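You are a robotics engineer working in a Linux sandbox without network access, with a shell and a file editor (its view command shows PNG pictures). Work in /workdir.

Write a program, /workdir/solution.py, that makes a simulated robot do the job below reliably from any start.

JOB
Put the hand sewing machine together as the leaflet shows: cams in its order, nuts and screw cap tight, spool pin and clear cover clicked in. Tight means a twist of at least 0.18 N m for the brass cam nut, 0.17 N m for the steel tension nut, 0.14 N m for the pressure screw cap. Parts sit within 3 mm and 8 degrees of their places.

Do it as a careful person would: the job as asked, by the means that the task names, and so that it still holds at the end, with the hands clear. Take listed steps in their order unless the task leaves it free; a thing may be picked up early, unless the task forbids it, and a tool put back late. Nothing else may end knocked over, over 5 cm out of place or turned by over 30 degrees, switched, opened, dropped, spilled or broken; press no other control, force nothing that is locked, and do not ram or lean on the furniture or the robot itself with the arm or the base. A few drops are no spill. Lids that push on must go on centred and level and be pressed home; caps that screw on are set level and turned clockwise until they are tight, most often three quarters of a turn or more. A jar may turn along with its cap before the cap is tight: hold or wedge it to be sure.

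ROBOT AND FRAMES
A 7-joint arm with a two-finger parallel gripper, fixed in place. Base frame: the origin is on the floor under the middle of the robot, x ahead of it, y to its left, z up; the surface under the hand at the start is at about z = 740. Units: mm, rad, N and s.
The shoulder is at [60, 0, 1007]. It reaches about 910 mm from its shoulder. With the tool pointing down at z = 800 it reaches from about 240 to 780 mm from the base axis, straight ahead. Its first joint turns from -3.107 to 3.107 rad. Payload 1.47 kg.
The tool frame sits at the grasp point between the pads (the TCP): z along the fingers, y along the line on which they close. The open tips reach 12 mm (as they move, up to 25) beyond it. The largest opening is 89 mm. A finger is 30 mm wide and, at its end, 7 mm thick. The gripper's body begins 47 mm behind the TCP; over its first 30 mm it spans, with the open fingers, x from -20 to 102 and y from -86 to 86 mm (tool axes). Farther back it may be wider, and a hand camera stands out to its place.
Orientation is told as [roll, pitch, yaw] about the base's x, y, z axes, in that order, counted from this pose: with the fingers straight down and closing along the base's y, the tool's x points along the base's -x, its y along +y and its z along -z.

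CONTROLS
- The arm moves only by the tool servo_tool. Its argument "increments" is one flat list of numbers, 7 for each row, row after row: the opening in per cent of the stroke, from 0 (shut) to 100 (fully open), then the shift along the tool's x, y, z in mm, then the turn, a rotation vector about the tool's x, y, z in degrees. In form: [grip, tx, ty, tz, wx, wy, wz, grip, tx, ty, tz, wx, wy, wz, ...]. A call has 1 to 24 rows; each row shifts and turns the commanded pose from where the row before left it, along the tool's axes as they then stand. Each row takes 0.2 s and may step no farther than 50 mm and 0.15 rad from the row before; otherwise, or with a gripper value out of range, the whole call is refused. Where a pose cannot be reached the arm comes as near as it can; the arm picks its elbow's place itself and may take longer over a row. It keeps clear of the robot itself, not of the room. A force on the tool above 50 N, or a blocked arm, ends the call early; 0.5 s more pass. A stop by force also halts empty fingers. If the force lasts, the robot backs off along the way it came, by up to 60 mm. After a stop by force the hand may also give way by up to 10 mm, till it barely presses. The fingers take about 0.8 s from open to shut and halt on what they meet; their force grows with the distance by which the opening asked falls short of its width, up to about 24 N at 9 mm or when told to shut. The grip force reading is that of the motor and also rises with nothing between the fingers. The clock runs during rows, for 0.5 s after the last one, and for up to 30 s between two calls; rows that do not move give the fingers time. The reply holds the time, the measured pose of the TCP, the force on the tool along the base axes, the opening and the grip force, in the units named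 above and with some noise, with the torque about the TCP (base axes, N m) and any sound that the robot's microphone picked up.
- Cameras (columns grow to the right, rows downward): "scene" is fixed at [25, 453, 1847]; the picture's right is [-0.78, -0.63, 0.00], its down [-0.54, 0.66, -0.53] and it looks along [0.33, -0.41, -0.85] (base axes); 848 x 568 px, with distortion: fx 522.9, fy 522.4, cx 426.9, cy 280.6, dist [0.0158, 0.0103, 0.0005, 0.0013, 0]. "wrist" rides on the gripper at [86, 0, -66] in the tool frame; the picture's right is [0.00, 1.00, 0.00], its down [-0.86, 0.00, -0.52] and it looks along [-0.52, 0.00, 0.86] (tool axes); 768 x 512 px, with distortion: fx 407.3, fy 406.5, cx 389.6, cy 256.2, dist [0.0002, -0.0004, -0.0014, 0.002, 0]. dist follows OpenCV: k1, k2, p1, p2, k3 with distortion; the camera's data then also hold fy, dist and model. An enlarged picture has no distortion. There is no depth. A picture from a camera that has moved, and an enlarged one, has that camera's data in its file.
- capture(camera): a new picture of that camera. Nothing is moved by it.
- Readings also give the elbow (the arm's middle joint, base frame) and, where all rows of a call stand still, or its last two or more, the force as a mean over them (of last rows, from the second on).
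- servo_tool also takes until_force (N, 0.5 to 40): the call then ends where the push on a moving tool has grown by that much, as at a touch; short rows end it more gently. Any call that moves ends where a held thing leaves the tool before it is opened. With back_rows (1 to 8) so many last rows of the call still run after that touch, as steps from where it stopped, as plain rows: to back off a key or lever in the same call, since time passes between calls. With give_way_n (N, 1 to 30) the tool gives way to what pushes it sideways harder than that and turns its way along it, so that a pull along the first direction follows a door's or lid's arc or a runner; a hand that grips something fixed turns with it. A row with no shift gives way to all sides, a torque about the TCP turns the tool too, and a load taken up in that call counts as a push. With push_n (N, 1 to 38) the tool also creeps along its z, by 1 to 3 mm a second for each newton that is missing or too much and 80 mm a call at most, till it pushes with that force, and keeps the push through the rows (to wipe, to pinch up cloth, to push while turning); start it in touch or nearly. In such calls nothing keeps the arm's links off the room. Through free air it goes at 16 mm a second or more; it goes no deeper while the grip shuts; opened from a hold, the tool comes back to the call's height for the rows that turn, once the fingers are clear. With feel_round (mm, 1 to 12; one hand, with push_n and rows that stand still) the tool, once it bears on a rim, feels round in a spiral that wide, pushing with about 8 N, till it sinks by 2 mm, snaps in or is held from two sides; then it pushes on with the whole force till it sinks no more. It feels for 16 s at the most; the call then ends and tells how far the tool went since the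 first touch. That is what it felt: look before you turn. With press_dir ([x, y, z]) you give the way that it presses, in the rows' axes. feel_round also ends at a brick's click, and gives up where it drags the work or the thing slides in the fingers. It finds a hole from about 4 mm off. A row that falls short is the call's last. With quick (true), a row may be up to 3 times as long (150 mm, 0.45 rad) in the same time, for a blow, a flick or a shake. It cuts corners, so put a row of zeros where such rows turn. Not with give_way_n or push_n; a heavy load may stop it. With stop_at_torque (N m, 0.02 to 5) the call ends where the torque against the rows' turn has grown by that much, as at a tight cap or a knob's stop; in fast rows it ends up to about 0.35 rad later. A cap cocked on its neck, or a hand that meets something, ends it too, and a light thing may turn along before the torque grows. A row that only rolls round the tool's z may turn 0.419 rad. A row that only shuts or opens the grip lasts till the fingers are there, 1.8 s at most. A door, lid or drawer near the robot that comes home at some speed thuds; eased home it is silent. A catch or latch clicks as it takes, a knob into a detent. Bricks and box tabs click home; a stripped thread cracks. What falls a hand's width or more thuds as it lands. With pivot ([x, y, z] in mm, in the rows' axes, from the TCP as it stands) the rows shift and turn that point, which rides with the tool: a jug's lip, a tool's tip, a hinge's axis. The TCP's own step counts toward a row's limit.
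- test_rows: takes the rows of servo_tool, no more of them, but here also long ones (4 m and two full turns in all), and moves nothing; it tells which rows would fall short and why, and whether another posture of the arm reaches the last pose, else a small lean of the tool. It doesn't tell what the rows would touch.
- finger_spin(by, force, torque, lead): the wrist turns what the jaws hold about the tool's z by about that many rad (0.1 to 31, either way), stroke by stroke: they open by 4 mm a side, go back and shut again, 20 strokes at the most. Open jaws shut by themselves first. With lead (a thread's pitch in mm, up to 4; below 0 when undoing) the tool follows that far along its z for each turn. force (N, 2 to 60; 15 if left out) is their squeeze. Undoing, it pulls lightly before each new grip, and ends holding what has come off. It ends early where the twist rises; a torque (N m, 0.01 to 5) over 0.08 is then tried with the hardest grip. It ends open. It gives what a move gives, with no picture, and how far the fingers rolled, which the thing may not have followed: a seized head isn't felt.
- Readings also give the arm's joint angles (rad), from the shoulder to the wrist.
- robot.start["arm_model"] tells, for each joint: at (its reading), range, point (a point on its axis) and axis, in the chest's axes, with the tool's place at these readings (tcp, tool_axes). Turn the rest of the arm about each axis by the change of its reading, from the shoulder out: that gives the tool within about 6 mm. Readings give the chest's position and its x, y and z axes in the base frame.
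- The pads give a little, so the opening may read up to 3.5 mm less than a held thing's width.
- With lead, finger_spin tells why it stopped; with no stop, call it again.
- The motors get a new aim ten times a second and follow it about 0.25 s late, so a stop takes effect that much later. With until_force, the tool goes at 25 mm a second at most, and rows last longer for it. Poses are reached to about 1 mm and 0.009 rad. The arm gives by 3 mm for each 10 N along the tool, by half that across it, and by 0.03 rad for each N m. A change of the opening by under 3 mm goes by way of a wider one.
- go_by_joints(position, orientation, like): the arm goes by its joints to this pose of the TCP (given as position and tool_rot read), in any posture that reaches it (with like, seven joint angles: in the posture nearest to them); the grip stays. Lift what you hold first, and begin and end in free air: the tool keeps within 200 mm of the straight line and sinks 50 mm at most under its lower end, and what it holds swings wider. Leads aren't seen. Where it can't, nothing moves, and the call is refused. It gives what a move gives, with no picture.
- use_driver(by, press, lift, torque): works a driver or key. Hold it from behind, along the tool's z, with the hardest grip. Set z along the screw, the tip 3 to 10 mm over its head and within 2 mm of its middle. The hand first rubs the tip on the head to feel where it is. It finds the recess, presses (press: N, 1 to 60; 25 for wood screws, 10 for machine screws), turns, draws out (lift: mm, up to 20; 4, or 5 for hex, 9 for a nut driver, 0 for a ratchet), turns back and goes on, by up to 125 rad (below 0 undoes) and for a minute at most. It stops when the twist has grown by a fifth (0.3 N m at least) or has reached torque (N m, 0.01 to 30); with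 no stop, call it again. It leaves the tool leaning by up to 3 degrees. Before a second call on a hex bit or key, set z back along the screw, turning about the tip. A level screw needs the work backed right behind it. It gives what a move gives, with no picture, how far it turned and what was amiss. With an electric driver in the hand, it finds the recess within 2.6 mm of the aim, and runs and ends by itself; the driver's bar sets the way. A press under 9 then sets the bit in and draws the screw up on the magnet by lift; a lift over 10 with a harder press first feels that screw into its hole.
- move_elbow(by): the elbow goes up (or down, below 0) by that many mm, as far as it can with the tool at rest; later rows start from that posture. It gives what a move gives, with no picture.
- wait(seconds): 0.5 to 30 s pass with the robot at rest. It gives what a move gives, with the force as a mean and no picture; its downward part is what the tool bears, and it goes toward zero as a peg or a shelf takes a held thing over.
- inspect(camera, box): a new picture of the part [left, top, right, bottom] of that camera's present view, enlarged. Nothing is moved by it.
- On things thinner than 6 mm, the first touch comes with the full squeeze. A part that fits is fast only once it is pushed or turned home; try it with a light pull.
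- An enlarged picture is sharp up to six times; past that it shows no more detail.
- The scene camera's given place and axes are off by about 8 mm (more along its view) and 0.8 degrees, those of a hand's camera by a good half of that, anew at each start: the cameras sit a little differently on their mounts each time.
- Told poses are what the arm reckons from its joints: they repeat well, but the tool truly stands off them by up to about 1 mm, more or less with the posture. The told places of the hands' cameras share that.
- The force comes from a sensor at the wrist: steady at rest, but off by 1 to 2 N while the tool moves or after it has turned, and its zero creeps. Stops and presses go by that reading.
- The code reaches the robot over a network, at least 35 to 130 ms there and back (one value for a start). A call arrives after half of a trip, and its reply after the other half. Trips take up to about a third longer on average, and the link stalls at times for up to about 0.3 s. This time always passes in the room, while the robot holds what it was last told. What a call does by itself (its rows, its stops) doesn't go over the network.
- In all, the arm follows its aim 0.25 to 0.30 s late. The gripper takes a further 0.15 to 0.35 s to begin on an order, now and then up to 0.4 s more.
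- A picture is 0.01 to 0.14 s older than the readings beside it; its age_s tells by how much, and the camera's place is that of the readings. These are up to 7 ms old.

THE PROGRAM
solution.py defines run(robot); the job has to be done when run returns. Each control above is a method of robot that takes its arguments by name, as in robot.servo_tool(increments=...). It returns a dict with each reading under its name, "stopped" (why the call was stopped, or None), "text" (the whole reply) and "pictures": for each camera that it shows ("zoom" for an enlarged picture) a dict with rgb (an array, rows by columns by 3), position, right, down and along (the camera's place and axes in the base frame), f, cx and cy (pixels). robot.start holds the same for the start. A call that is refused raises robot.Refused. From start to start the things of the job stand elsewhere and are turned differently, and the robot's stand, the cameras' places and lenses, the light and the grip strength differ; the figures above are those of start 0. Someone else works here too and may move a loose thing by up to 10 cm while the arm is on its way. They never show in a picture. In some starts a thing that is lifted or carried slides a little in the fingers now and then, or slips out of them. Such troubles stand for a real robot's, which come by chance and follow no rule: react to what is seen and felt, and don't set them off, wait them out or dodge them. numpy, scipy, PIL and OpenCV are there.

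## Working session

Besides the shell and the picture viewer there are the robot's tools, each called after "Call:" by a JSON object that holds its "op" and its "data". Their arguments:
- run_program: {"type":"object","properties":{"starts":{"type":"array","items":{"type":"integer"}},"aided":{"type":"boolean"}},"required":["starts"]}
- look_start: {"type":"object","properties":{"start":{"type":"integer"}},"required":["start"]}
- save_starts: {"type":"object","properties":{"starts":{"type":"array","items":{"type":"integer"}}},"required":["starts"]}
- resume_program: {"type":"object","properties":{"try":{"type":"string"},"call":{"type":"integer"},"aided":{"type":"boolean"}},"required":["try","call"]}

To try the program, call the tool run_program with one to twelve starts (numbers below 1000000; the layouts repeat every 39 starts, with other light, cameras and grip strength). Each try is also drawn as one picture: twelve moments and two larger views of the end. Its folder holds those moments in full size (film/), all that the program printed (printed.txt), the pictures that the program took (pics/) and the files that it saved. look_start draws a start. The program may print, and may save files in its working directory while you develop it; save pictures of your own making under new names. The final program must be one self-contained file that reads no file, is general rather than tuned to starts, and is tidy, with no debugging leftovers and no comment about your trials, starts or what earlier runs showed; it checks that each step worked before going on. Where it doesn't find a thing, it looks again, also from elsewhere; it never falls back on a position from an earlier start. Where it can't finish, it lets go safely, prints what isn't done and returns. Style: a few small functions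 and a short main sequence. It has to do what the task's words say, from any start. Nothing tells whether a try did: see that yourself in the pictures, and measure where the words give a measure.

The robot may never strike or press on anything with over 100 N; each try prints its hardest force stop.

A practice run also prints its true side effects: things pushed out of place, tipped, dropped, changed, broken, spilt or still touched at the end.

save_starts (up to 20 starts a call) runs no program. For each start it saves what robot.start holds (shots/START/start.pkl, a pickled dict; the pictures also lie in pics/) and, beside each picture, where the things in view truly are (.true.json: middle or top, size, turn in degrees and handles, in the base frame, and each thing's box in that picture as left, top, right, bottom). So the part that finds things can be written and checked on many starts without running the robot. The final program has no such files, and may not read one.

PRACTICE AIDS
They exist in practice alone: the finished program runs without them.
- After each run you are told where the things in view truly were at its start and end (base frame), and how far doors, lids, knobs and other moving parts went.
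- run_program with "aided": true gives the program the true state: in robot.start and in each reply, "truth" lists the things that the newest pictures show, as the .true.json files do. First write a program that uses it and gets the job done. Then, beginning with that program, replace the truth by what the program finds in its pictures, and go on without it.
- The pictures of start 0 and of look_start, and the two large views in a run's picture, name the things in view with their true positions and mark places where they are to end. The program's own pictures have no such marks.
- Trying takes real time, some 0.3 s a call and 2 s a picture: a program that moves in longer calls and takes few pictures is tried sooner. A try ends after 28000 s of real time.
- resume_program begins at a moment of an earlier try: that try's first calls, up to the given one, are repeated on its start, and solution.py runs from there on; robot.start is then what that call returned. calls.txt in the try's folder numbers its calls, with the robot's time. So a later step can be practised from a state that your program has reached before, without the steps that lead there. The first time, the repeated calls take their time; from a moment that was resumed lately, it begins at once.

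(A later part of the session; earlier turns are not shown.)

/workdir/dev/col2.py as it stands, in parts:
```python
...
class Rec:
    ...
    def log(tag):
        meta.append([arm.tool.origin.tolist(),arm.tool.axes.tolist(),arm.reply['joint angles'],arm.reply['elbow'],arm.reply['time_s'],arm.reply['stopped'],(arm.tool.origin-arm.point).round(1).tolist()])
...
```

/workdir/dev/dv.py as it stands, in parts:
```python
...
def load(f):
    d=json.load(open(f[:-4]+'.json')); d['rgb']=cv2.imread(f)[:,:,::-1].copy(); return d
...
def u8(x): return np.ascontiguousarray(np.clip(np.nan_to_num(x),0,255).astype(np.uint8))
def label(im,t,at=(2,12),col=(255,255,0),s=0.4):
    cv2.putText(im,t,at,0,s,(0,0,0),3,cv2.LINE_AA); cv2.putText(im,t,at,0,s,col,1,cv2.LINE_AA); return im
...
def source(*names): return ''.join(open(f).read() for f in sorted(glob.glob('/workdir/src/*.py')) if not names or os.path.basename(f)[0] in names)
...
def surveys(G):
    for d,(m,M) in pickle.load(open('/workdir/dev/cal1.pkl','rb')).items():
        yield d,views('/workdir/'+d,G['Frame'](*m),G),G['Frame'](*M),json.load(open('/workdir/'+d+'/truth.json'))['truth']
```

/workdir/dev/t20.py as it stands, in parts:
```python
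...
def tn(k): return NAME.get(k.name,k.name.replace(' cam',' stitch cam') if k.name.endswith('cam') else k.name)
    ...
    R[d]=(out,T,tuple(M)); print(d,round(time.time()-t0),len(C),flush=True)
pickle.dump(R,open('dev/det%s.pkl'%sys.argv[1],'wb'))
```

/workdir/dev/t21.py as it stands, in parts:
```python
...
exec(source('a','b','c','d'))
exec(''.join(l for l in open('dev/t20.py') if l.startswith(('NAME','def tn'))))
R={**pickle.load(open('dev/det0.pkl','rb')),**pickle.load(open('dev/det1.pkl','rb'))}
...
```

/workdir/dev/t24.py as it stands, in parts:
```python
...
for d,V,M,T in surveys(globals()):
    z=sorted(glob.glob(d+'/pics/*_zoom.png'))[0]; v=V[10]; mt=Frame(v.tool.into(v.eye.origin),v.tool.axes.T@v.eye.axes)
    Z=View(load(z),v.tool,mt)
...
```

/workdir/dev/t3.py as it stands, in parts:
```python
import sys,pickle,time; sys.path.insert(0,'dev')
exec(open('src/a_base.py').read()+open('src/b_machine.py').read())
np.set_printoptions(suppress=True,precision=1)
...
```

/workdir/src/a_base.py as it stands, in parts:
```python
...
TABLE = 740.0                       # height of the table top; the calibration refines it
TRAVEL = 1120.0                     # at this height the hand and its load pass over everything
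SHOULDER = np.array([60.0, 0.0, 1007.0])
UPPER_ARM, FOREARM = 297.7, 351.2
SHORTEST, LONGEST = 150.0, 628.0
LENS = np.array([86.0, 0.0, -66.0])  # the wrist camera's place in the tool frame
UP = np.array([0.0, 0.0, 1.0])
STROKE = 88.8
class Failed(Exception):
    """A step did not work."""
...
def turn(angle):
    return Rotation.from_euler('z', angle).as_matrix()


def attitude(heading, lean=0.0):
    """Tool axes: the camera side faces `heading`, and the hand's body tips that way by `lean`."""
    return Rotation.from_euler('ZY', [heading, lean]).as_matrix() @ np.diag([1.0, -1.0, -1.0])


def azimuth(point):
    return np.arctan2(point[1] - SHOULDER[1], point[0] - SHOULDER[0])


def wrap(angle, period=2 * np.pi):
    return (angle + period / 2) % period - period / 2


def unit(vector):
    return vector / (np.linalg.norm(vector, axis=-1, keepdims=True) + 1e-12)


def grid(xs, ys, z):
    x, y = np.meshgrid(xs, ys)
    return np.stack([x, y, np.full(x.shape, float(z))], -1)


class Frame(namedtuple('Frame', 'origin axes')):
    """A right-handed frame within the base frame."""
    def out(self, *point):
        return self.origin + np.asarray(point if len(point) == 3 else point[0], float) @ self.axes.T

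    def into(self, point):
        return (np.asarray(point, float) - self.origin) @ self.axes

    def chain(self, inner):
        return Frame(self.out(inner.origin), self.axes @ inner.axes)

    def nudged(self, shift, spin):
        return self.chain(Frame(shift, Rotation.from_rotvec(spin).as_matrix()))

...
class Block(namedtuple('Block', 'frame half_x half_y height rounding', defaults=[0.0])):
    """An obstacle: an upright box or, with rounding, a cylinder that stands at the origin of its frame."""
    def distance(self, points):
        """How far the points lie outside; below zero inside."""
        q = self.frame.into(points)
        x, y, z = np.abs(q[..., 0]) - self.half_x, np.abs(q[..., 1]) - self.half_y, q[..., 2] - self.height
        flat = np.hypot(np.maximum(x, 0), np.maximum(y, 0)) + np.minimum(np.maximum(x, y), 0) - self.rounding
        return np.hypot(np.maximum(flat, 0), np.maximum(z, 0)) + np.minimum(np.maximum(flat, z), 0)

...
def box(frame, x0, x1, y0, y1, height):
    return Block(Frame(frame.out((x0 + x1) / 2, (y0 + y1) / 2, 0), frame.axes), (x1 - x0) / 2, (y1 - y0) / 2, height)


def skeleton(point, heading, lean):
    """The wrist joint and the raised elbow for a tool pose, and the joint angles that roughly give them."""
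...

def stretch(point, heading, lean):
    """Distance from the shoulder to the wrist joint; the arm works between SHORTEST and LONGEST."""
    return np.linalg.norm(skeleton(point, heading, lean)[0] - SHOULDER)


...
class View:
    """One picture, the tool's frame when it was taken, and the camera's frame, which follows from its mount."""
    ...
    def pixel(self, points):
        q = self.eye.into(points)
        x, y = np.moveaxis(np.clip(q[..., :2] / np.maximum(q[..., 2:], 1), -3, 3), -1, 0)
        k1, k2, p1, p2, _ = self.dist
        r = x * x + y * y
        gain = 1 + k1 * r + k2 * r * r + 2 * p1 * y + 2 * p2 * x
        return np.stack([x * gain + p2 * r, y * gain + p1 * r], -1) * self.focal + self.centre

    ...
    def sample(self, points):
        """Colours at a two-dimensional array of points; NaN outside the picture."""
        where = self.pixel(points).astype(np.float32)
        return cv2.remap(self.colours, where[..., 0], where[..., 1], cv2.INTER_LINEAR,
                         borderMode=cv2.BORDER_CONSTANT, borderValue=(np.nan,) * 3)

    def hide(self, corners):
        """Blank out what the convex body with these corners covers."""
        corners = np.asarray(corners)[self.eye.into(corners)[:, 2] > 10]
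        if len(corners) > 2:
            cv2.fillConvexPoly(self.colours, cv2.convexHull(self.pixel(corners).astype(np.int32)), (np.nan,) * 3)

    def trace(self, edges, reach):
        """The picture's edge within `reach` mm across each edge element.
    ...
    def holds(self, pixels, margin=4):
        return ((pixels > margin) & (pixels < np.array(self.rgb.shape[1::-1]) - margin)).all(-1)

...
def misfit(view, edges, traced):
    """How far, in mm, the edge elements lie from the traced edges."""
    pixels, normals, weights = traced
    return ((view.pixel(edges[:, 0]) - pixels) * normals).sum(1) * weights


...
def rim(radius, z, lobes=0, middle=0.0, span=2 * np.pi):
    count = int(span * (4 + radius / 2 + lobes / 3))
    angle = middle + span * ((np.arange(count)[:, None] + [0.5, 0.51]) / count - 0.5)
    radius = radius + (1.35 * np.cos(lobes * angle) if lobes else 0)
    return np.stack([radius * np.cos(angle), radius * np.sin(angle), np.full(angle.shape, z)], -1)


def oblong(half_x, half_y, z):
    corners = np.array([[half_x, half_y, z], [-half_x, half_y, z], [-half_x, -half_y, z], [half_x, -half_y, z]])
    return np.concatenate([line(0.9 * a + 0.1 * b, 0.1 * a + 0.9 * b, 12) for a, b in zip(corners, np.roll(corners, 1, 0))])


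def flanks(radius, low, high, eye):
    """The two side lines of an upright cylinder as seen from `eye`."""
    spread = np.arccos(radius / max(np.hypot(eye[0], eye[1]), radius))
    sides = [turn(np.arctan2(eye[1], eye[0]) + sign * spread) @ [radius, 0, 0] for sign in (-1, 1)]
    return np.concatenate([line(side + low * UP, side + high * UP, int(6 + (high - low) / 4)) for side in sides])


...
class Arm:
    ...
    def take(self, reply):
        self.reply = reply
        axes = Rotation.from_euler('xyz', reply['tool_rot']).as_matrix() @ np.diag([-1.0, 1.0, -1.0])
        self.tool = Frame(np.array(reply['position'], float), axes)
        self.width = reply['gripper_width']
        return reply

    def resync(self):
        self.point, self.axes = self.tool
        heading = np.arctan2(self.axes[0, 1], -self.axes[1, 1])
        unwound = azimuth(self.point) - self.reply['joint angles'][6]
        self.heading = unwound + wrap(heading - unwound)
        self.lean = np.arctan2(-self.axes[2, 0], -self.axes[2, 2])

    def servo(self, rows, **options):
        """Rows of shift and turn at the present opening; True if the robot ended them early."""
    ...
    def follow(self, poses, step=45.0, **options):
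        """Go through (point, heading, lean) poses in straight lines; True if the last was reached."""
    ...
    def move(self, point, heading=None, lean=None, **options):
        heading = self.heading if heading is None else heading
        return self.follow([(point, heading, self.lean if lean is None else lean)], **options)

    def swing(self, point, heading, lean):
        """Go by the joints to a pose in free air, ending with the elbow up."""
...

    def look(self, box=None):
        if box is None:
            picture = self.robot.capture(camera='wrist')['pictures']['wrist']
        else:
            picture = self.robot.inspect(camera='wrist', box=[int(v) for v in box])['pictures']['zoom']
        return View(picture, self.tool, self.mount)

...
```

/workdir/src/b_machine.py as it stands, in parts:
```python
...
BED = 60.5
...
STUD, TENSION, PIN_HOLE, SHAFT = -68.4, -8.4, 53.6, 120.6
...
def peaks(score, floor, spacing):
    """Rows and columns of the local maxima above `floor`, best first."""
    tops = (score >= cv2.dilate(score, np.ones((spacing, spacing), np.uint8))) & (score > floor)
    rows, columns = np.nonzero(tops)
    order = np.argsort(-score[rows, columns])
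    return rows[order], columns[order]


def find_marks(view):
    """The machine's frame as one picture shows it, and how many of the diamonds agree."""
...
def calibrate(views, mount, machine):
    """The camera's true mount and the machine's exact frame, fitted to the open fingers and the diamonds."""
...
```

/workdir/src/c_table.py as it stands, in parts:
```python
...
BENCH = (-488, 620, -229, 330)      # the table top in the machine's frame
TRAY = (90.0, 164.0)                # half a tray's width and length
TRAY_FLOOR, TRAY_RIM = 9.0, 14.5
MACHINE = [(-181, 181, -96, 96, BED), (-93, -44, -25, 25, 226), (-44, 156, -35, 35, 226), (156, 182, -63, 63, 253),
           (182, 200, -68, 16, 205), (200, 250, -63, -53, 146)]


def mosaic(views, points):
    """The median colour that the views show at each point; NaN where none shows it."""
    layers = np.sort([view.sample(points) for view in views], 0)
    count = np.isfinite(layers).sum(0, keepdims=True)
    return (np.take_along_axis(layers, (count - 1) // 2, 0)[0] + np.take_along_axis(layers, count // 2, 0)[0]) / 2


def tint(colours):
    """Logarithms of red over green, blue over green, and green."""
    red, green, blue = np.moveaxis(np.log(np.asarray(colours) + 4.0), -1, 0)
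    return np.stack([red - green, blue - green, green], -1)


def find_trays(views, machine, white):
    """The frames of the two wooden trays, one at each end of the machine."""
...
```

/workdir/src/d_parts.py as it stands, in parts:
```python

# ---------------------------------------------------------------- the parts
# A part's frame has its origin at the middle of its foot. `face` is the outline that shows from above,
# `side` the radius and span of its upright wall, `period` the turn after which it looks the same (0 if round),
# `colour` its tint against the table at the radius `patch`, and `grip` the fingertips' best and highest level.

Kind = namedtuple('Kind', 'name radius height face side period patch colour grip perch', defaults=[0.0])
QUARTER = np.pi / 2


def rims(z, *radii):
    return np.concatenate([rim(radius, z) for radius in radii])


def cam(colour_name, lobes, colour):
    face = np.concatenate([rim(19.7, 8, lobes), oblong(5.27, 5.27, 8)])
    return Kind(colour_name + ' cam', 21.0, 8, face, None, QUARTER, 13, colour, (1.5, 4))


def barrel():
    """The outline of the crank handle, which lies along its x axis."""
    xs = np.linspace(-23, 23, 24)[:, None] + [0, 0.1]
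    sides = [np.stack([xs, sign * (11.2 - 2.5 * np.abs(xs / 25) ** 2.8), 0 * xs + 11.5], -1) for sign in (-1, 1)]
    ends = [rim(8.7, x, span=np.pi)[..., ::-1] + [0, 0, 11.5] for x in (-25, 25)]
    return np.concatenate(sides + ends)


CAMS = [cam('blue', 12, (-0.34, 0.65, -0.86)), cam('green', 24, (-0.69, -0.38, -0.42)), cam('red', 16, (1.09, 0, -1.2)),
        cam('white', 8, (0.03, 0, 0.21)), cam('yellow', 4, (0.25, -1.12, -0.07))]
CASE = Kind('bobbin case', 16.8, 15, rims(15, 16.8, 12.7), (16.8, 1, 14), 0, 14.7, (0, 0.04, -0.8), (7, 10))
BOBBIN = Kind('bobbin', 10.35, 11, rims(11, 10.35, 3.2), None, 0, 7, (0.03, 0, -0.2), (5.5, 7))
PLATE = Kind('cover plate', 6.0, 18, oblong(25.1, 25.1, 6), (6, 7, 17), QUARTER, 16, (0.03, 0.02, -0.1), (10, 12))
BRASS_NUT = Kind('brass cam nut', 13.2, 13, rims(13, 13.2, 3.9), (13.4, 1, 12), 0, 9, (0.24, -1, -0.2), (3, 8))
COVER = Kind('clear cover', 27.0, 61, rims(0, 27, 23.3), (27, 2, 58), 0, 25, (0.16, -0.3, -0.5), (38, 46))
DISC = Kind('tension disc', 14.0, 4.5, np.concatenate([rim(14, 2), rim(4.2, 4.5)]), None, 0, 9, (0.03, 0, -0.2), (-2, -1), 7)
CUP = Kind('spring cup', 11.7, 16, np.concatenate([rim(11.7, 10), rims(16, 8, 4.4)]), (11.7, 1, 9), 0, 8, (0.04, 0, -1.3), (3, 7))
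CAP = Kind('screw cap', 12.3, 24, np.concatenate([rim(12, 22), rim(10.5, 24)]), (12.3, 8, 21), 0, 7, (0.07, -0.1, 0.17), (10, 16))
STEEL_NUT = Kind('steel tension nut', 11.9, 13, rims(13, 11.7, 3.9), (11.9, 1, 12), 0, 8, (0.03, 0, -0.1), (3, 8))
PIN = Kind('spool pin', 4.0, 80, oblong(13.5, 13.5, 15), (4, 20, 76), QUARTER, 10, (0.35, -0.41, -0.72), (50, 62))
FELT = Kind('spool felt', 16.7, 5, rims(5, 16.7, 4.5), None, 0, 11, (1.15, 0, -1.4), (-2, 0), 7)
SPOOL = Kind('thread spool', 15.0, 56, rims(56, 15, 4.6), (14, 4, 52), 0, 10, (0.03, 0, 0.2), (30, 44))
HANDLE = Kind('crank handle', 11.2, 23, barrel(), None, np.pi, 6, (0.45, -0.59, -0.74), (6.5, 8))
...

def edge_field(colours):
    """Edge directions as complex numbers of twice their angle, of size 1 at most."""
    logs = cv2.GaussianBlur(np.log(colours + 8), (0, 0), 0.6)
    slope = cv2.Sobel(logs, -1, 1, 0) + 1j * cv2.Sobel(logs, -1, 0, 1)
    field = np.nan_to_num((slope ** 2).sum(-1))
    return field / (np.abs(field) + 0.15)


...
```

View /workdir/v/a.jpg

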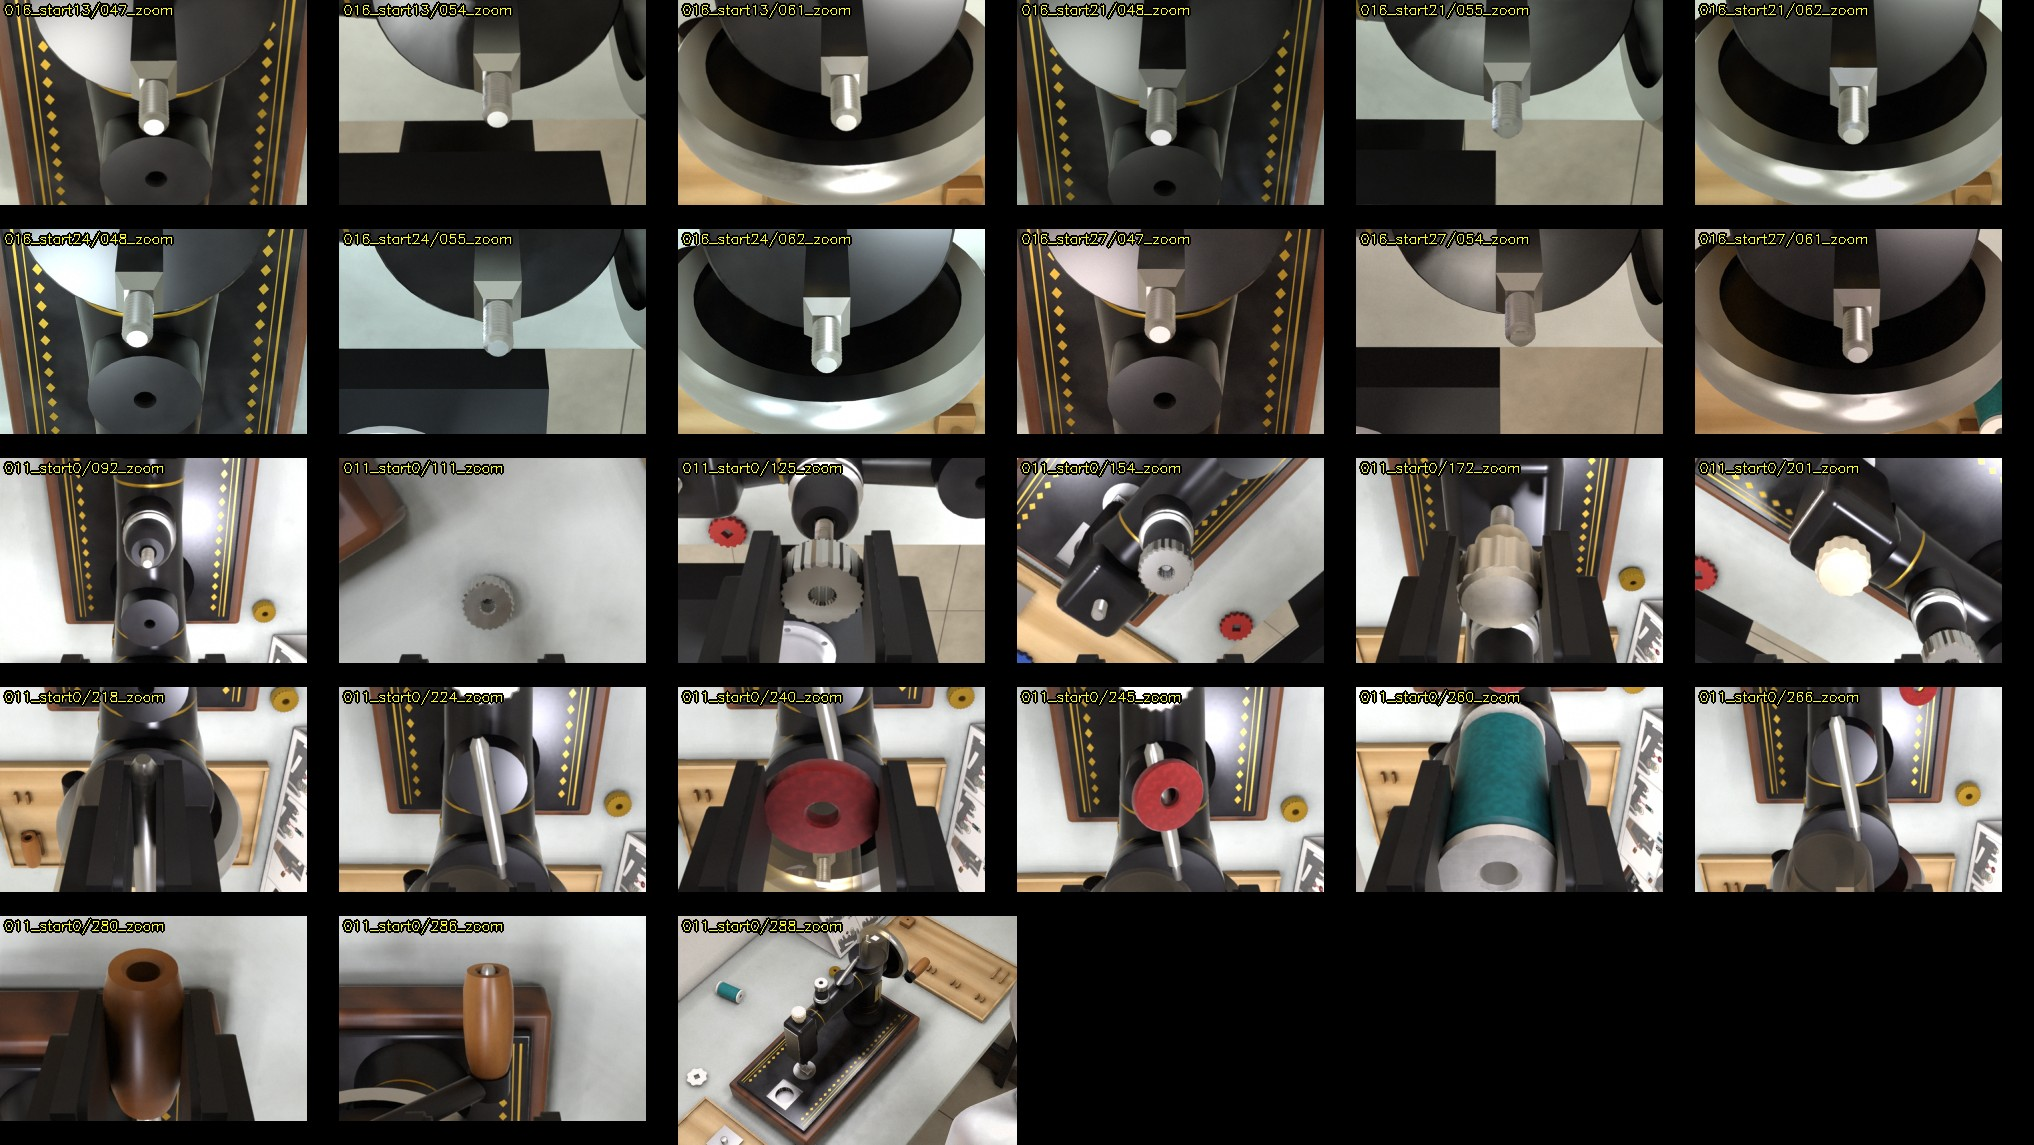

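```bash
cd /workdir; python3 - <<'E'
import re
s=open('src/a_base.py').read()
s=s.replace('''def stretch(point, heading, lean):
    """Distance from the shoulder to the wrist joint; the arm works between SHORTEST and LONGEST."""
    return np.linalg.norm(skeleton(point, heading, lean)[0] - SHOULDER)
''','''def within_reach(point, heading, lean):
    """The point, drawn in towards the robot as far as the arm needs."""
    point = np.array(point, float)
    for _ in range(60):
        if np.linalg.norm(skeleton(point, heading, lean)[0] - SHOULDER) > LONGEST:
            point[:2] -= 6 * unit(point[:2] - SHOULDER[:2])
    return point


def column(point, heading, lean):
    """The poses that lead from a point up to travelling height."""
    levels = [*np.arange(point[2] + 40, TRAVEL, 40), max(TRAVEL, point[2])]
    return [(within_reach([*point[:2], z], heading, lean), heading, lean) for z in levels]


def bearing(axes, near):
    """Heading and lean of tool axes; the heading within half a turn of `near`."""
    return near + wrap(np.arctan2(axes[0, 1], -axes[1, 1]) - near), np.arctan2(-axes[2, 0], -axes[2, 2])
''')
s=s.replace('''        heading = np.arctan2(self.axes[0, 1], -self.axes[1, 1])
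        unwound = azimuth(self.point) - self.reply['joint angles'][6]
        self.heading = unwound + wrap(heading - unwound)
        self.lean = np.arctan2(-self.axes[2, 0], -self.axes[2, 2])
''','''        self.heading, self.lean = bearing(self.axes, azimuth(self.point) - self.reply['joint angles'][6])
''')
i=s.index('    def look(self, box=None):')
s=s[:i]+'''    def rise(self):
        self.follow(column(self.point, self.heading, self.lean))

    def travel(self, point, heading, lean):
        """Up, across and down to a pose."""
        poses = [*column(point, heading, lean)[::-1], (within_reach(point, heading, lean), heading, lean)]
        self.rise()
        self.swing(*poses[0])
        if not self.follow(poses[1:]):
            raise Failed('the arm did not get there')

    def steer(self, point, heading, lean):
        """A short move that makes up for what the arm falls short of its aim."""
        self.move(point, heading, lean, step=20)
        for _ in range(2):
            if 0.6 < np.linalg.norm((point - self.tool.origin)[:2]) < 4:
                self.move(self.point + point - self.tool.origin)

    def sink(self, depth, force=6):
        """Go straight down until something is touched; True if nothing was."""
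        return self.move(self.point - depth * UP, step=4, until_force=force)

    def press(self, force, **options):
        """Push straight down with a steady force."""
        self.servo([np.zeros(6)] * 3, push_n=force, press_dir=(-UP @ self.axes).tolist(), **options)
        self.resync()

    def grip(self, opening):
        self.opening = opening
        self.servo([np.zeros(6)])

    def roll(self, heading, step, **options):
        """Turn the upright hand about its own axis; True if it got all the way."""
        count = max(1, int(np.ceil(abs(heading - self.heading) / step)))
        if self.servo([[0, 0, 0, 0, 0, np.degrees(self.heading - heading) / count]] * count, **options):
            self.resync()
            return False
        self.axes, self.heading = self.axes @ turn(self.heading - heading), heading
        return True

    def look(self):
        return View(self.robot.capture(camera='wrist')['pictures']['wrist'], self.tool, self.mount)

    def look_at(self, point, size):
        """An enlarged picture of what lies within `size` mm of a point."""
        wide = View(self.robot.start['pictures']['wrist'], self.tool, self.mount)
        whole = np.array(wide.rgb.shape[1::-1])
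        half = whole * np.clip(size * wide.focal[0] / np.linalg.norm(point - wide.eye.origin) / whole[1], 1 / 12, 0.45)
        middle = np.clip(wide.pixel(point), half, whole - half)
        reply = self.robot.inspect(camera='wrist', box=[int(v) for v in (*(middle - half), *(middle + half))])
        return View(reply['pictures']['zoom'], self.tool, self.mount)

    def look_from(self, eye, heading, lean):
        """A picture with the camera at `eye`, or as near to it as the arm reaches."""
        self.swing(within_reach(eye - attitude(heading, lean) @ LENS, heading, lean), heading, lean)
        self.take(self.robot.wait(seconds=0.5))
        return self.look()
'''
s=s.replace("SHORTEST, LONGEST = 150.0, 628.0\n","SHORTEST, LONGEST = 150.0, 625.0    # the wrist joint works between these distances from the shoulder\n")
open('src/a_base.py','w').write(s)

s=open('src/d_parts.py').read()
i=s.index('Kind = namedtuple'); j=s.index('def edge_field')
s='''

# ---------------------------------------------------------------- the parts
# A part's frame has its origin at the middle of its foot. `edges` begin with the face that shows best from above,
# `wall` is the radius and span of an upright side, `period` the turn after which the part looks the same (0 if round),
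# `colour` its tint against the table at the radius `patch`, `grip` the lowest and highest level for the fingertips,
# and `perch` the height of the stand that it is laid out on.

Kind = namedtuple('Kind', 'name radius height edges wall period patch colour grip perch', defaults=[0.0])
QUARTER = np.pi / 2


def rims(*circles):
    return np.concatenate([rim(radius, z) for radius, z in circles])


def cam(name, lobes, colour):
    edges = np.concatenate([rim(19.7, 8, lobes), oblong(5.27, 5.27, 8)])
    return Kind(name + ' cam', 21.0, 8, edges, None, QUARTER, 13, colour, (1.5, 4))


def barrel():
    """The edges of the crank handle, which lies along its x axis."""
    xs = np.linspace(-23, 23, 24)[:, None] + [0, 0.1]
    sides = [np.stack([xs, sign * (11.2 - 2.5 * np.abs(xs / 25) ** 2.8), 0 * xs + 11.5], -1) for sign in (-1, 1)]
    ends = [rim(8.7, x, span=np.pi)[..., ::-1] + [0, 0, 11.5] for x in (-25, 25)]
    return np.concatenate(sides + ends)


CAMS = [cam('blue', 12, (-0.34, 0.65, -0.86)), cam('green', 24, (-0.69, -0.38, -0.42)), cam('red', 16, (1.09, 0, -1.2)),
        cam('white', 8, (0.03, 0, 0.21)), cam('yellow', 4, (0.25, -1.12, -0.07))]
CASE = Kind('bobbin case', 16.8, 15, rims((16.8, 15), (12.7, 15)), (16.8, 1, 14), 0, 14.7, (0, 0.04, -0.8), (8.5, 10))
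BOBBIN = Kind('bobbin', 10.35, 11, rims((10.35, 11), (3.2, 11)), None, 0, 7, (0.03, 0, -0.2), (5.5, 7))
PLATE = Kind('cover plate', 6.0, 18, oblong(25.1, 25.1, 6), (6, 7, 17), QUARTER, 16, (0.03, 0.02, -0.1), (11, 12.5))
BRASS_NUT = Kind('brass cam nut', 13.4, 13, rims((13.2, 13), (3.9, 13)), (13.4, 1, 12), 0, 9, (0.24, -1, -0.2), (3, 7.5))
COVER = Kind('clear cover', 27.0, 61, rims((27, 0), (23.3, 0), (27, 60)), (27, 2, 58), 0, 15, (0.16, -0.3, -0.4), (38, 46))
DISC = Kind('tension disc', 14.0, 4.5, rims((14, 2), (4.2, 4.5)), None, 0, 9, (0.03, 0, -0.2), (-2, 0.5), 7)
CUP = Kind('spring cup', 11.7, 16, rims((8, 16), (4.4, 16), (11.7, 11)), (11.7, 1, 9), 0, 8, (0.04, 0, -1.3), (3, 7))
CAP = Kind('screw cap', 12.3, 24, rims((12, 22), (10.5, 24)), (12.3, 8, 21), 0, 7, (0.07, -0.1, 0.17), (10, 16))
STEEL_NUT = Kind('steel tension nut', 12.0, 13, rims((11.7, 13), (3.9, 13)), (11.9, 1, 12), 0, 8, (0.03, 0, -0.1), (3, 7.5))
PIN = Kind('spool pin', 4.0, 80, oblong(13.5, 13.5, 15), (4, 20, 74), QUARTER, 10, (0.35, -0.41, -0.72), (30, 62))
FELT = Kind('spool felt', 16.7, 5, rims((16.7, 5), (4.5, 5)), None, 0, 11, (1.15, 0, -1.4), (-2, 1), 7)
SPOOL = Kind('thread spool', 15.0, 56, rims((15, 56), (4.6, 56)), (14, 4, 52), 0, 10, (0.03, 0, 0.2), (26, 44))
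HANDLE = Kind('crank handle', 11.2, 23, barrel(), None, np.pi, 6, (0.45, -0.59, -0.74), (6.5, 8))
KINDS = [*CAMS, CASE, BOBBIN, PLATE, BRASS_NUT, COVER, DISC, DISC, CUP, CAP, STEEL_NUT, PIN, FELT, SPOOL, HANDLE]
BARE_PIN = PIN._replace(edges=rim(4, 14.4, span=np.pi), wall=(4, 15, 60), period=0)


def bulk(kind, frame):
    """The obstacles that a part makes, with what it stands in."""
    if kind is HANDLE:
        return [Block(frame, 25, 11.2, 23), Block(frame, 20, 15, 12)]
    foot = [Block(frame, *kind.edges[..., :2].max((0, 1)), kind.edges[0, 0, 2])] if kind is PLATE or kind is PIN else []
    return [Block(frame, 0, 0, kind.height, kind.radius), *foot]


def outline(kind, frame, eye):
    """The edges of a part at `frame`, as they show from `eye`."""
    return frame.out(np.concatenate([kind.edges, *([flanks(*kind.wall, frame.into(eye))] if kind.wall else [])]))


def edge_field(colours, blur):
    """Edge directions as complex numbers of twice their angle, of size 1 at most."""
    logs = cv2.GaussianBlur(np.log(colours + 8), (0, 0), blur)
    slope = (cv2.Sobel(logs, -1, 1, 0) + 1j * cv2.Sobel(logs, -1, 0, 1)) * np.hypot(blur, 0.8)
    field = np.nan_to_num((slope ** 2).sum(-1))
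    return field / (np.abs(field) + 0.15)


def across(edges):
    """What the edge field reads on flat edge elements."""
    along = edges[..., 1, :] - edges[..., 0, :]
    return -np.exp(2j * np.arctan2(along[..., 1], along[..., 0]))


def stamp(edges, values):
    """A filter kernel, a millimetre to the cell, that averages these values along an outline."""
    where = edges[:, 0, 1::-1]
    size = int(np.abs(where).max()) + 2
    kernel = np.zeros((2 * size + 1,) * 2, np.float32)
    for corner in product((0, 1), (0, 1)):
        cell = np.floor(where).astype(int) + corner
        np.add.at(kernel, tuple((cell + size).T), values * np.prod(1 - np.abs(where - cell), 1) / len(edges))
    return kernel


def discord(kind, colours, white):
    """How unlike a kind's own colour these colours are."""
    off = np.linalg.norm(np.nan_to_num(tint(colours) - white - kind.colour, nan=1.0) * [1, 1, 0.35], axis=-1)
    return 0.6 * off * (1 + off)


def likeness(kind, colours, white):
    """How well a kind's face and colour fit at each point of a top view, and its best turn there."""
    face = kind.edges[np.abs(kind.edges[:, 0, 2] - kind.edges[0, 0, 2]) < 10]
    field, best, turns = edge_field(colours, 0.6), np.full(colours.shape[:2], -1.0), np.zeros(colours.shape[:2])
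    for yaw in np.arange(0, kind.period or 0.01, QUARTER / 18):
        edges = face @ turn(yaw).T
        score = sum(cv2.filter2D(part(field), -1, stamp(edges, part(across(edges)))) for part in (np.real, np.imag))
        turns[score > best], best = yaw, np.maximum(best, score)
    return best - cv2.filter2D(discord(kind, colours, white), -1, stamp(rim(kind.patch, 0), 1.0)), turns


def locate(kind, view, expected, pivot, spread):
    """Fit a part to a close picture. It may be off `expected` by `spread`: three shifts and three turns of `pivot`.

    Returns its frame and the share of its edges that the picture bears out."""
    spread, inner = np.array(spread, float), Frame(pivot.into(expected.origin), pivot.axes.T @ expected.axes)
    steps = [size * np.arange(-(span // size), span // size + 1) for span, size in zip(spread, [1, 1, 1, 0.07, 0.07, 0.07])]
    shifts, best = np.array(list(product(*steps[:3]))), (-np.inf,)
    field = edge_field(view.colours, 0.35 * view.focal[0] / np.linalg.norm(expected.origin - view.eye.origin))

    def frame(x):
        return pivot.nudged(x[:3], x[3:]).chain(inner)

    for spin in product(*steps[3:]):
        edges = outline(kind, frame(np.r_[0, 0, 0, spin]), view.eye.origin)
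        pixels = view.pixel(edges[:, 0] + (shifts @ pivot.axes.T)[:, None]).round().astype(int)
        seen = field[pixels[..., 1] % len(field), pixels[..., 0] % len(field[0])] * view.holds(pixels)
        tries = np.c_[shifts, np.tile(spin, (len(shifts), 1))]
        score = (seen * across(view.pixel(edges)).conj()).real.mean(1) - 0.06 * np.linalg.norm(tries / (spread + 1e-6), axis=1)
        best = max(best, (score.max(), *tries[score.argmax()]))
    x, trust = np.array(best[1:]), np.maximum(spread / 8, [0.02, 0.02, 0.02, 1e-4, 1e-4, 1e-4])
    for reach in (1.2, 0.7, 0.5):
        edges = frame(x).into(outline(kind, frame(x), view.eye.origin))
        traced = view.trace(frame(x).out(edges), reach)
        x = least_squares(lambda x: np.r_[np.arcsinh(misfit(view, frame(x).out(edges), traced) / 0.15) / 2, x / trust],
                          x, x_scale=trust, ftol=1e-4).x
    return frame(x), np.mean((np.abs(misfit(view, frame(x).out(edges), traced)) < 0.3) & (traced[2] > 0))
'''
open('src/d_parts.py','w').write(s)
s=open('src/c_table.py').read()
s=s.replace('''MACHINE = [(-181, 181, -96, 96, BED), (-93, -44, -25, 25, 226), (-44, 156, -35, 35, 226), (156, 182, -63, 63, 253),
           (182, 200, -68, 16, 205), (200, 250, -63, -53, 146)]
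''','''MACHINE = [(-186, 186, -101, 101, BED), (-93, -44, -25, 25, 225), (-44, 156, -35, 35, 224), (158, 180, -63, 63, 252),
           (180, 200, -68, 16, 205), (200, 250, -63, -53, 146)]
POSTS = [(STUD, 4, 237), (TENSION, 3, 262), (SHAFT, 7, 277)]
HAND = [list(product((-16, 16), (43 * side, wide * side), span)) for side in (-1, 1)
        for wide, span in ((54, (-10, 13)), (68, (-35, -8)))] + [list(product((-25, 22), (-60, 60), (-50, -47)))]
''')
open('src/c_table.py','w').write(s)
E
cat > src/e_bench.py <<'E'


# ---------------------------------------------------------------- the work place

LOOKOUTS = [(-370, -20, -0.45), (-150, -100, -0.1), (-200, 180, -0.55), (120, 180, -0.55), (150, -100, -0.1),
            (420, -40, -0.4), (420, 110, -0.55)]
ICONS = [(405, 265), (77.7, 197), (159.4, 197), (240.8, 197), (323.5, 198)]  # the leaflet's five cam steps


class Part:
    """A loose part: its frame when last seen, and the places where it proved not to be."""

    def __init__(self, kind):
        self.kind, self.frame, self.not_at = kind, None, []


class Bench:
    """What is known of the machine, the trays and the parts."""

    def __init__(self, arm):
        self.arm, self.loose, self.built, self.stands = arm, [Part(kind) for kind in KINDS], [], []
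        arm.grip(STROKE)
        arm.move([*arm.point[:2], max(arm.point[2], TRAVEL + 50)])
        self.machine = self.find_machine()
        self.survey()

    def find_machine(self):
        for side in (np.clip(azimuth(self.arm.point), 0, 0.7), 0.9, -0.3, 0.3):
            eye = np.r_[SHOULDER[:2], TABLE + 600] + turn(side) @ [400, 0, 0]
            machine, count = find_marks(self.arm.look_from(eye, side, -0.6))
            if count >= 12:
                return find_marks(self.arm.look_from(machine.out(0, 0, 480), machine.yaw + QUARTER, -0.65))[0]
        raise Failed('the machine was not found')

    def survey(self):
        """Look over the whole table with the empty hand, and find everything anew."""
        arm, machine = self.arm, self.machine
        views = [arm.look_from(machine.out(u, 0, 485), machine.yaw + QUARTER + askew, lean)
                 for u, askew, lean in ((0, 0, -0.65), (80, -1.2, -0.55), (-100, 1.2, -0.55))]
        views += [arm.look_from(machine.out(u, v, 490), azimuth(machine.out(u, v, 0)), lean) for u, v, lean in LOOKOUTS]
        arm.mount, self.machine, _ = calibrate(views, arm.mount, machine)
        self.study(views)

    def study(self, views):
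        for view in views:
            for size in MACHINE:
                view.hide(box(self.machine, *size).corners())
            for corners in HAND:
                view.hide(view.tool.out(corners))
        bare = self.machine.out(grid(np.arange(-220, 220, 5), np.r_[-220:-130:5, 130:300:5], 0))
        self.white = np.nanmedian(tint(mosaic(views, bare)), (0, 1))
        self.trays = find_trays(views, self.machine, self.white)
        self.assign(self.sightings(views))

    def on_floor(self, points):
        """The points, set down on the table or on the tray that lies there."""
        in_tray = sum((np.abs(tray.into(points))[..., :2] < TRAY).all(-1) for tray in self.trays)
        return points * [1, 1, 0] + np.multiply.outer(self.machine.origin[2] + TRAY_FLOOR * in_tray, UP)

    def sightings(self, views):
        """The likeliest frames of each loose part, as (score, part's number, frame)."""
        spots = grid(np.arange(BENCH[0] - 25, BENCH[1]), np.arange(BENCH[2] - 25, BENCH[3]), 0)
        points, mosaics, found = self.on_floor(self.machine.out(spots)), {}, []
        clear = (box(self.machine, *BENCH, 50).distance(points) < -5) & ((spots[..., 0] < 230) | (spots[..., 1] < 150))
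        for number, part in enumerate(self.loose):
            level = round((part.kind.edges[0, 0, 2] + part.kind.perch) / 3) * 3
            if level not in mosaics:
                mosaics[level] = mosaic(views, points + level * UP)
            score, turns = likeness(part.kind, mosaics[level], self.white)
            for at in list(zip(*peaks(np.where(clear, score, -9), -0.2, 25)))[:8]:
                doubt = sum(np.linalg.norm((points[at] - place)[:2]) < 10 for place in part.not_at)
                frame = Frame(points[at] + part.kind.perch * UP, self.machine.axes @ turn(wrap(turns[at], np.pi)))
                found.append((score[at] - 0.25 * doubt, number, frame))
        return found

    def assign(self, sightings):
        """Give each part a place of its own, so that together they fit best."""
        sites, frames, scores = [], {}, np.full((len(self.loose), len(sightings) + len(self.loose)), -0.2)
        for score, number, frame in sorted(sightings, key=lambda sighting: -sighting[0]):
            site = next((k for k, other in enumerate(sites) if np.linalg.norm((frame.origin - other)[:2]) < 20), len(sites))
            sites += [frame.origin] * (site == len(sites))
            if score > scores[number, site]:
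                scores[number, site], frames[number, site] = score, frame
        for number, site in zip(*linear_sum_assignment(scores, maximize=True)):
            self.loose[number].frame = frames.get((number, site))

    def sheet(self):
        """The leaflet's frame, at its lower left corner."""
        return self.machine.chain(Frame([238, 158, 0], Rotation.from_euler('x', 1.02).as_matrix()))

    def obstacles(self):
        """Everything that the hand must keep off, but for the floor."""
        machine = self.machine
        blocks = [box(machine, *size) for size in MACHINE] + self.built + self.stands
        blocks += [Block(Frame(machine.out(u, 0, 0), machine.axes), 0, 0, top, radius) for u, radius, top in POSTS]
        blocks += [box(machine, -900, 900, 350, 500, 900), box(machine, 680, 800, -500, 500, 900),
                   box(self.sheet(), 0, 425, 0, 303, 4), Block(Frame(SHOULDER * [1, 1, 0], np.eye(3)), 0, 0, 1090, 80)]
        for tray, side in product(self.trays, (-1, 1)):
            blocks += [Block(tray.nudged([side * (TRAY[0] - 2.5), 0, 0], np.zeros(3)), 3, TRAY[1], TRAY_RIM),
                       Block(tray.nudged([0, side * (TRAY[1] - 2.5), 0], np.zeros(3)), TRAY[0], 3, TRAY_RIM)]
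        return blocks + [block for part in self.loose if part.frame for block in bulk(part.kind, part.frame)]

    def floors(self):
        """The table and the trays' floors, a little sunk, since the fingertips may come close to them."""
        return [box(self.machine, *BENCH, -2)] + [Block(tray, *TRAY, TRAY_FLOOR - 2) for tray in self.trays]

    def free_spot(self):
        """The roomiest place within easy reach to set a part down."""
        points = self.on_floor(self.machine.out(grid(np.arange(-430, 560, 10), np.arange(-180, 260, 10), 0)).reshape(-1, 3))
        room = np.min([block.distance(points) for block in self.obstacles()], 0)
        awkward = np.abs(np.linalg.norm((points - SHOULDER)[:, :2], axis=1) - 450)
        return points[np.argmax(np.minimum(room, 65) - 0.02 * awkward - np.maximum(awkward - 150, 0))]


def read_icons(view, sheet):
    """The cams in the order of the leaflet's steps, and how badly the icons' colours fit."""
    paper = np.nanmedian(tint(view.sample(sheet.out(grid(np.arange(10, 410, 5), np.arange(10, 290, 5), 0)))), (0, 1))
    colours = cv2.blur(view.sample(sheet.out(grid(np.arange(0, 440), np.arange(0, 300), 0))), (7, 5))
    best = (np.inf, [])
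    for du, dv in product(np.arange(-20, 21, 2), repeat=2):
        icons = np.nan_to_num([tint(colours[int(v + dv), int(u + du)]) - paper for u, v in ICONS], nan=9)
        cost = np.linalg.norm(icons[:, None, :2] - np.array([kind.colour[:2] for kind in CAMS]), axis=2)
        steps, order = linear_sum_assignment(cost)
        best = min(best, (cost[steps, order].mean(), list(order)))
    return [CAMS[k] for k in best[1]], best[0]


def read_leaflet(bench):
    for u, v in ((452, 20), (400, -20), (350, 40)):
        bench.arm.look_from(bench.machine.out(u, v, 520), bench.machine.yaw + QUARTER, -0.9)
        cams, error = read_icons(bench.arm.look_at(bench.sheet().out(235, 200, 0), 170), bench.sheet())
        if error < 0.45:
            return cams
    raise Failed('the leaflet could not be read')
E
cat > dev/t25.py <<'E'
from dv import *
exec(source('a','b','c','d','e'))
exec(''.join(l for l in open('dev/t20.py') if l.startswith(('NAME','def tn'))))
R={}
for i,(d,V,M,T) in enumerate(surveys(globals())):
    if i%2!=int(sys.argv[1]): continue
    t0=time.time(); v=V[10]; mt=Frame(v.tool.into(v.eye.origin),v.tool.axes.T@v.eye.axes)
    B=Bench.__new__(Bench); B.machine=M; B.loose=[Part(k) for k in KINDS]; B.built=[]; B.stands=[]
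    B.study(V[:10]); cams,err=read_icons(View(load(sorted(glob.glob(d+'/pics/*_zoom.png'))[0]),v.tool,mt),B.sheet())
    msg=[]
    for p in B.loose:
        k=p.kind
        if not p.frame: msg.append('NONE '+k.name); continue
        tt=[t for n,t in T.items() if n.replace(' 2','')==tn(k)]; q=p.frame.origin
        if k is PIN:
            if np.hypot(*(B.trays[1].into(q)[:2]-[42,128]))>6: msg.append(f'PIN {B.trays[1].into(q)[:2].round()}')
        elif tt and min(np.hypot(*(q[:2]-t['centre'][:2])) for t in tt)>(6 if k is not HANDLE else 12): msg.append(f'BAD {k.name} {M.into(q)[:2].round()}')
        elif not tt: msg.append(f'?{k.name[:5]} {M.into(q)[:2].round()}')
    print(d[5:],''.join(c.name[0] for c in cams),round(err,2),round(time.time()-t0),msg,flush=True)
    R[d]=(tuple(M),[tuple(t) for t in B.trays],[tuple(p.frame) if p.frame else None for p in B.loose])
pickle.dump(R,open('dev/det%s.pkl'%sys.argv[1],'wb'))
E
export OMP_NUM_THREADS=1; (python3 dev/t25.py 0 & python3 dev/t25.py 1; wait)
```

```text
014_start1 wrbgy 0.28 19 ['?screw [-260. -118.]', '?steel [382.  38.]']
014_start0 byrwg 0.13 20 ['?screw [-445.   -1.]', '?steel [507.  50.]']
014_start10 byrwg 0.08 19 ['?screw [-260.  -94.]', '?steel [496.  35.]']
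014_start11 byrwg 0.3 20 []
014_start2 byrwg 0.07 19 ['?screw [-345.  -46.]']
014_start3 byrwg 0.1 20 ['?screw [-79. 270.]', '?steel [386.  81.]']
014_start4 byrwg 0.09 19 []
014_start5 byrwg 0.1 19 ['?screw [-449. -100.]', '?steel [347. 112.]']
014_start6 byrwg 0.12 18 ['?screw [-256.  -34.]']
014_start7 byrwg 0.07 18 ['?screw [-145.  142.]', '?steel [371. 112.]']
014_start8 byrwg 0.12 17 ['BAD clear cover [-371. -169.]', '?screw [-430. -102.]', '?steel [317.  80.]']
014_start9 byrwg 0.13 17 ['?screw [-252.  -86.]', '?steel [382.  67.]']
015_start13 yrbgw 0.58 17 ['?screw [-262. -141.]', '?steel [313. 118.]']
015_start16 byrwg 0.06 16 ['BAD clear cover [-241. -165.]', '?screw [-376.  -37.]', '?steel [181. 141.]']
015_start21 byrwg 0.11 16 ['?screw [-144.  220.]']
015_start22 byrwg 0.13 16 ['?screw [-266.   98.]']
015_start27 byrwg 0.1 17 ['BAD clear cover [-373. -168.]', '?steel [237. 129.]']
015_start33 byrwg 0.11 17 ['?screw [-370.  -26.]', '?steel [171. 220.]']
015_start35 byrwg 0.1 17 ['?screw [-293.  -15.]', '?steel [421.  88.]']
015_start37 byrwg 0.09 16 ['BAD cover plate [-465. -206.]', '?screw [-256.  105.]', '?steel [477. 130.]']
016_start24 byrwg 0.34 17 ['?steel [364.  42.]']
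```

```bash
cd /workdir; cat > dev/t24.py <<'E'
from dv import *
exec(source('a','b','c','d','e'))
ims=[]; cov=[]
for d,V,M,T in surveys(globals()):
    z=sorted(glob.glob(d+'/pics/*_zoom.png'))[0]; v=V[10]; mt=Frame(v.tool.into(v.eye.origin),v.tool.axes.T@v.eye.axes)
    Z=View(load(z),v.tool,mt)
    S=M.chain(Frame([238,158,0],Rotation.from_euler('x',1.02).as_matrix()))
    P=S.out(grid(np.arange(-60,485,1.2),np.arange(360,-50,-1.2),0))
    if d[9:] in('start1','start11','start13','start24'): ims.append(label(u8(v.sample(P)),d))
    if d[9:] in('start8','start16','start27','start37','start0','start7','start21'):
        for v in V:
            for b in MACHINE: v.hide(box(M,*b).corners())
            for b in HAND: v.hide(v.tool.out(b))
        t=T['clear cam cover']; F=Frame(np.r_[t['centre'][:2],t['foot_top_z'][0]],M.axes)
        row=[u8(mosaic(V[:10],F.out(grid(np.arange(-50,50,.7),np.arange(50,-50,-.7),z)))) for z in (0,60)]
        if d[9:]=='start37':
            t=T['bobbin cover plate']; F=Frame(np.r_[t['centre'][:2],t['foot_top_z'][0]],M.axes); row[1]=u8(mosaic(V[:10],F.out(grid(np.arange(-50,50,.7),np.arange(50,-50,-.7),6))))
        cov.append(label(np.vstack(row),d[9:]))
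sheet(ims+[np.hstack(cov[:3]),np.hstack(cov[3:6]),cov[6]],4,'v/a.jpg')
E
python3 dev/t24.py
```

```text
(no output)
```

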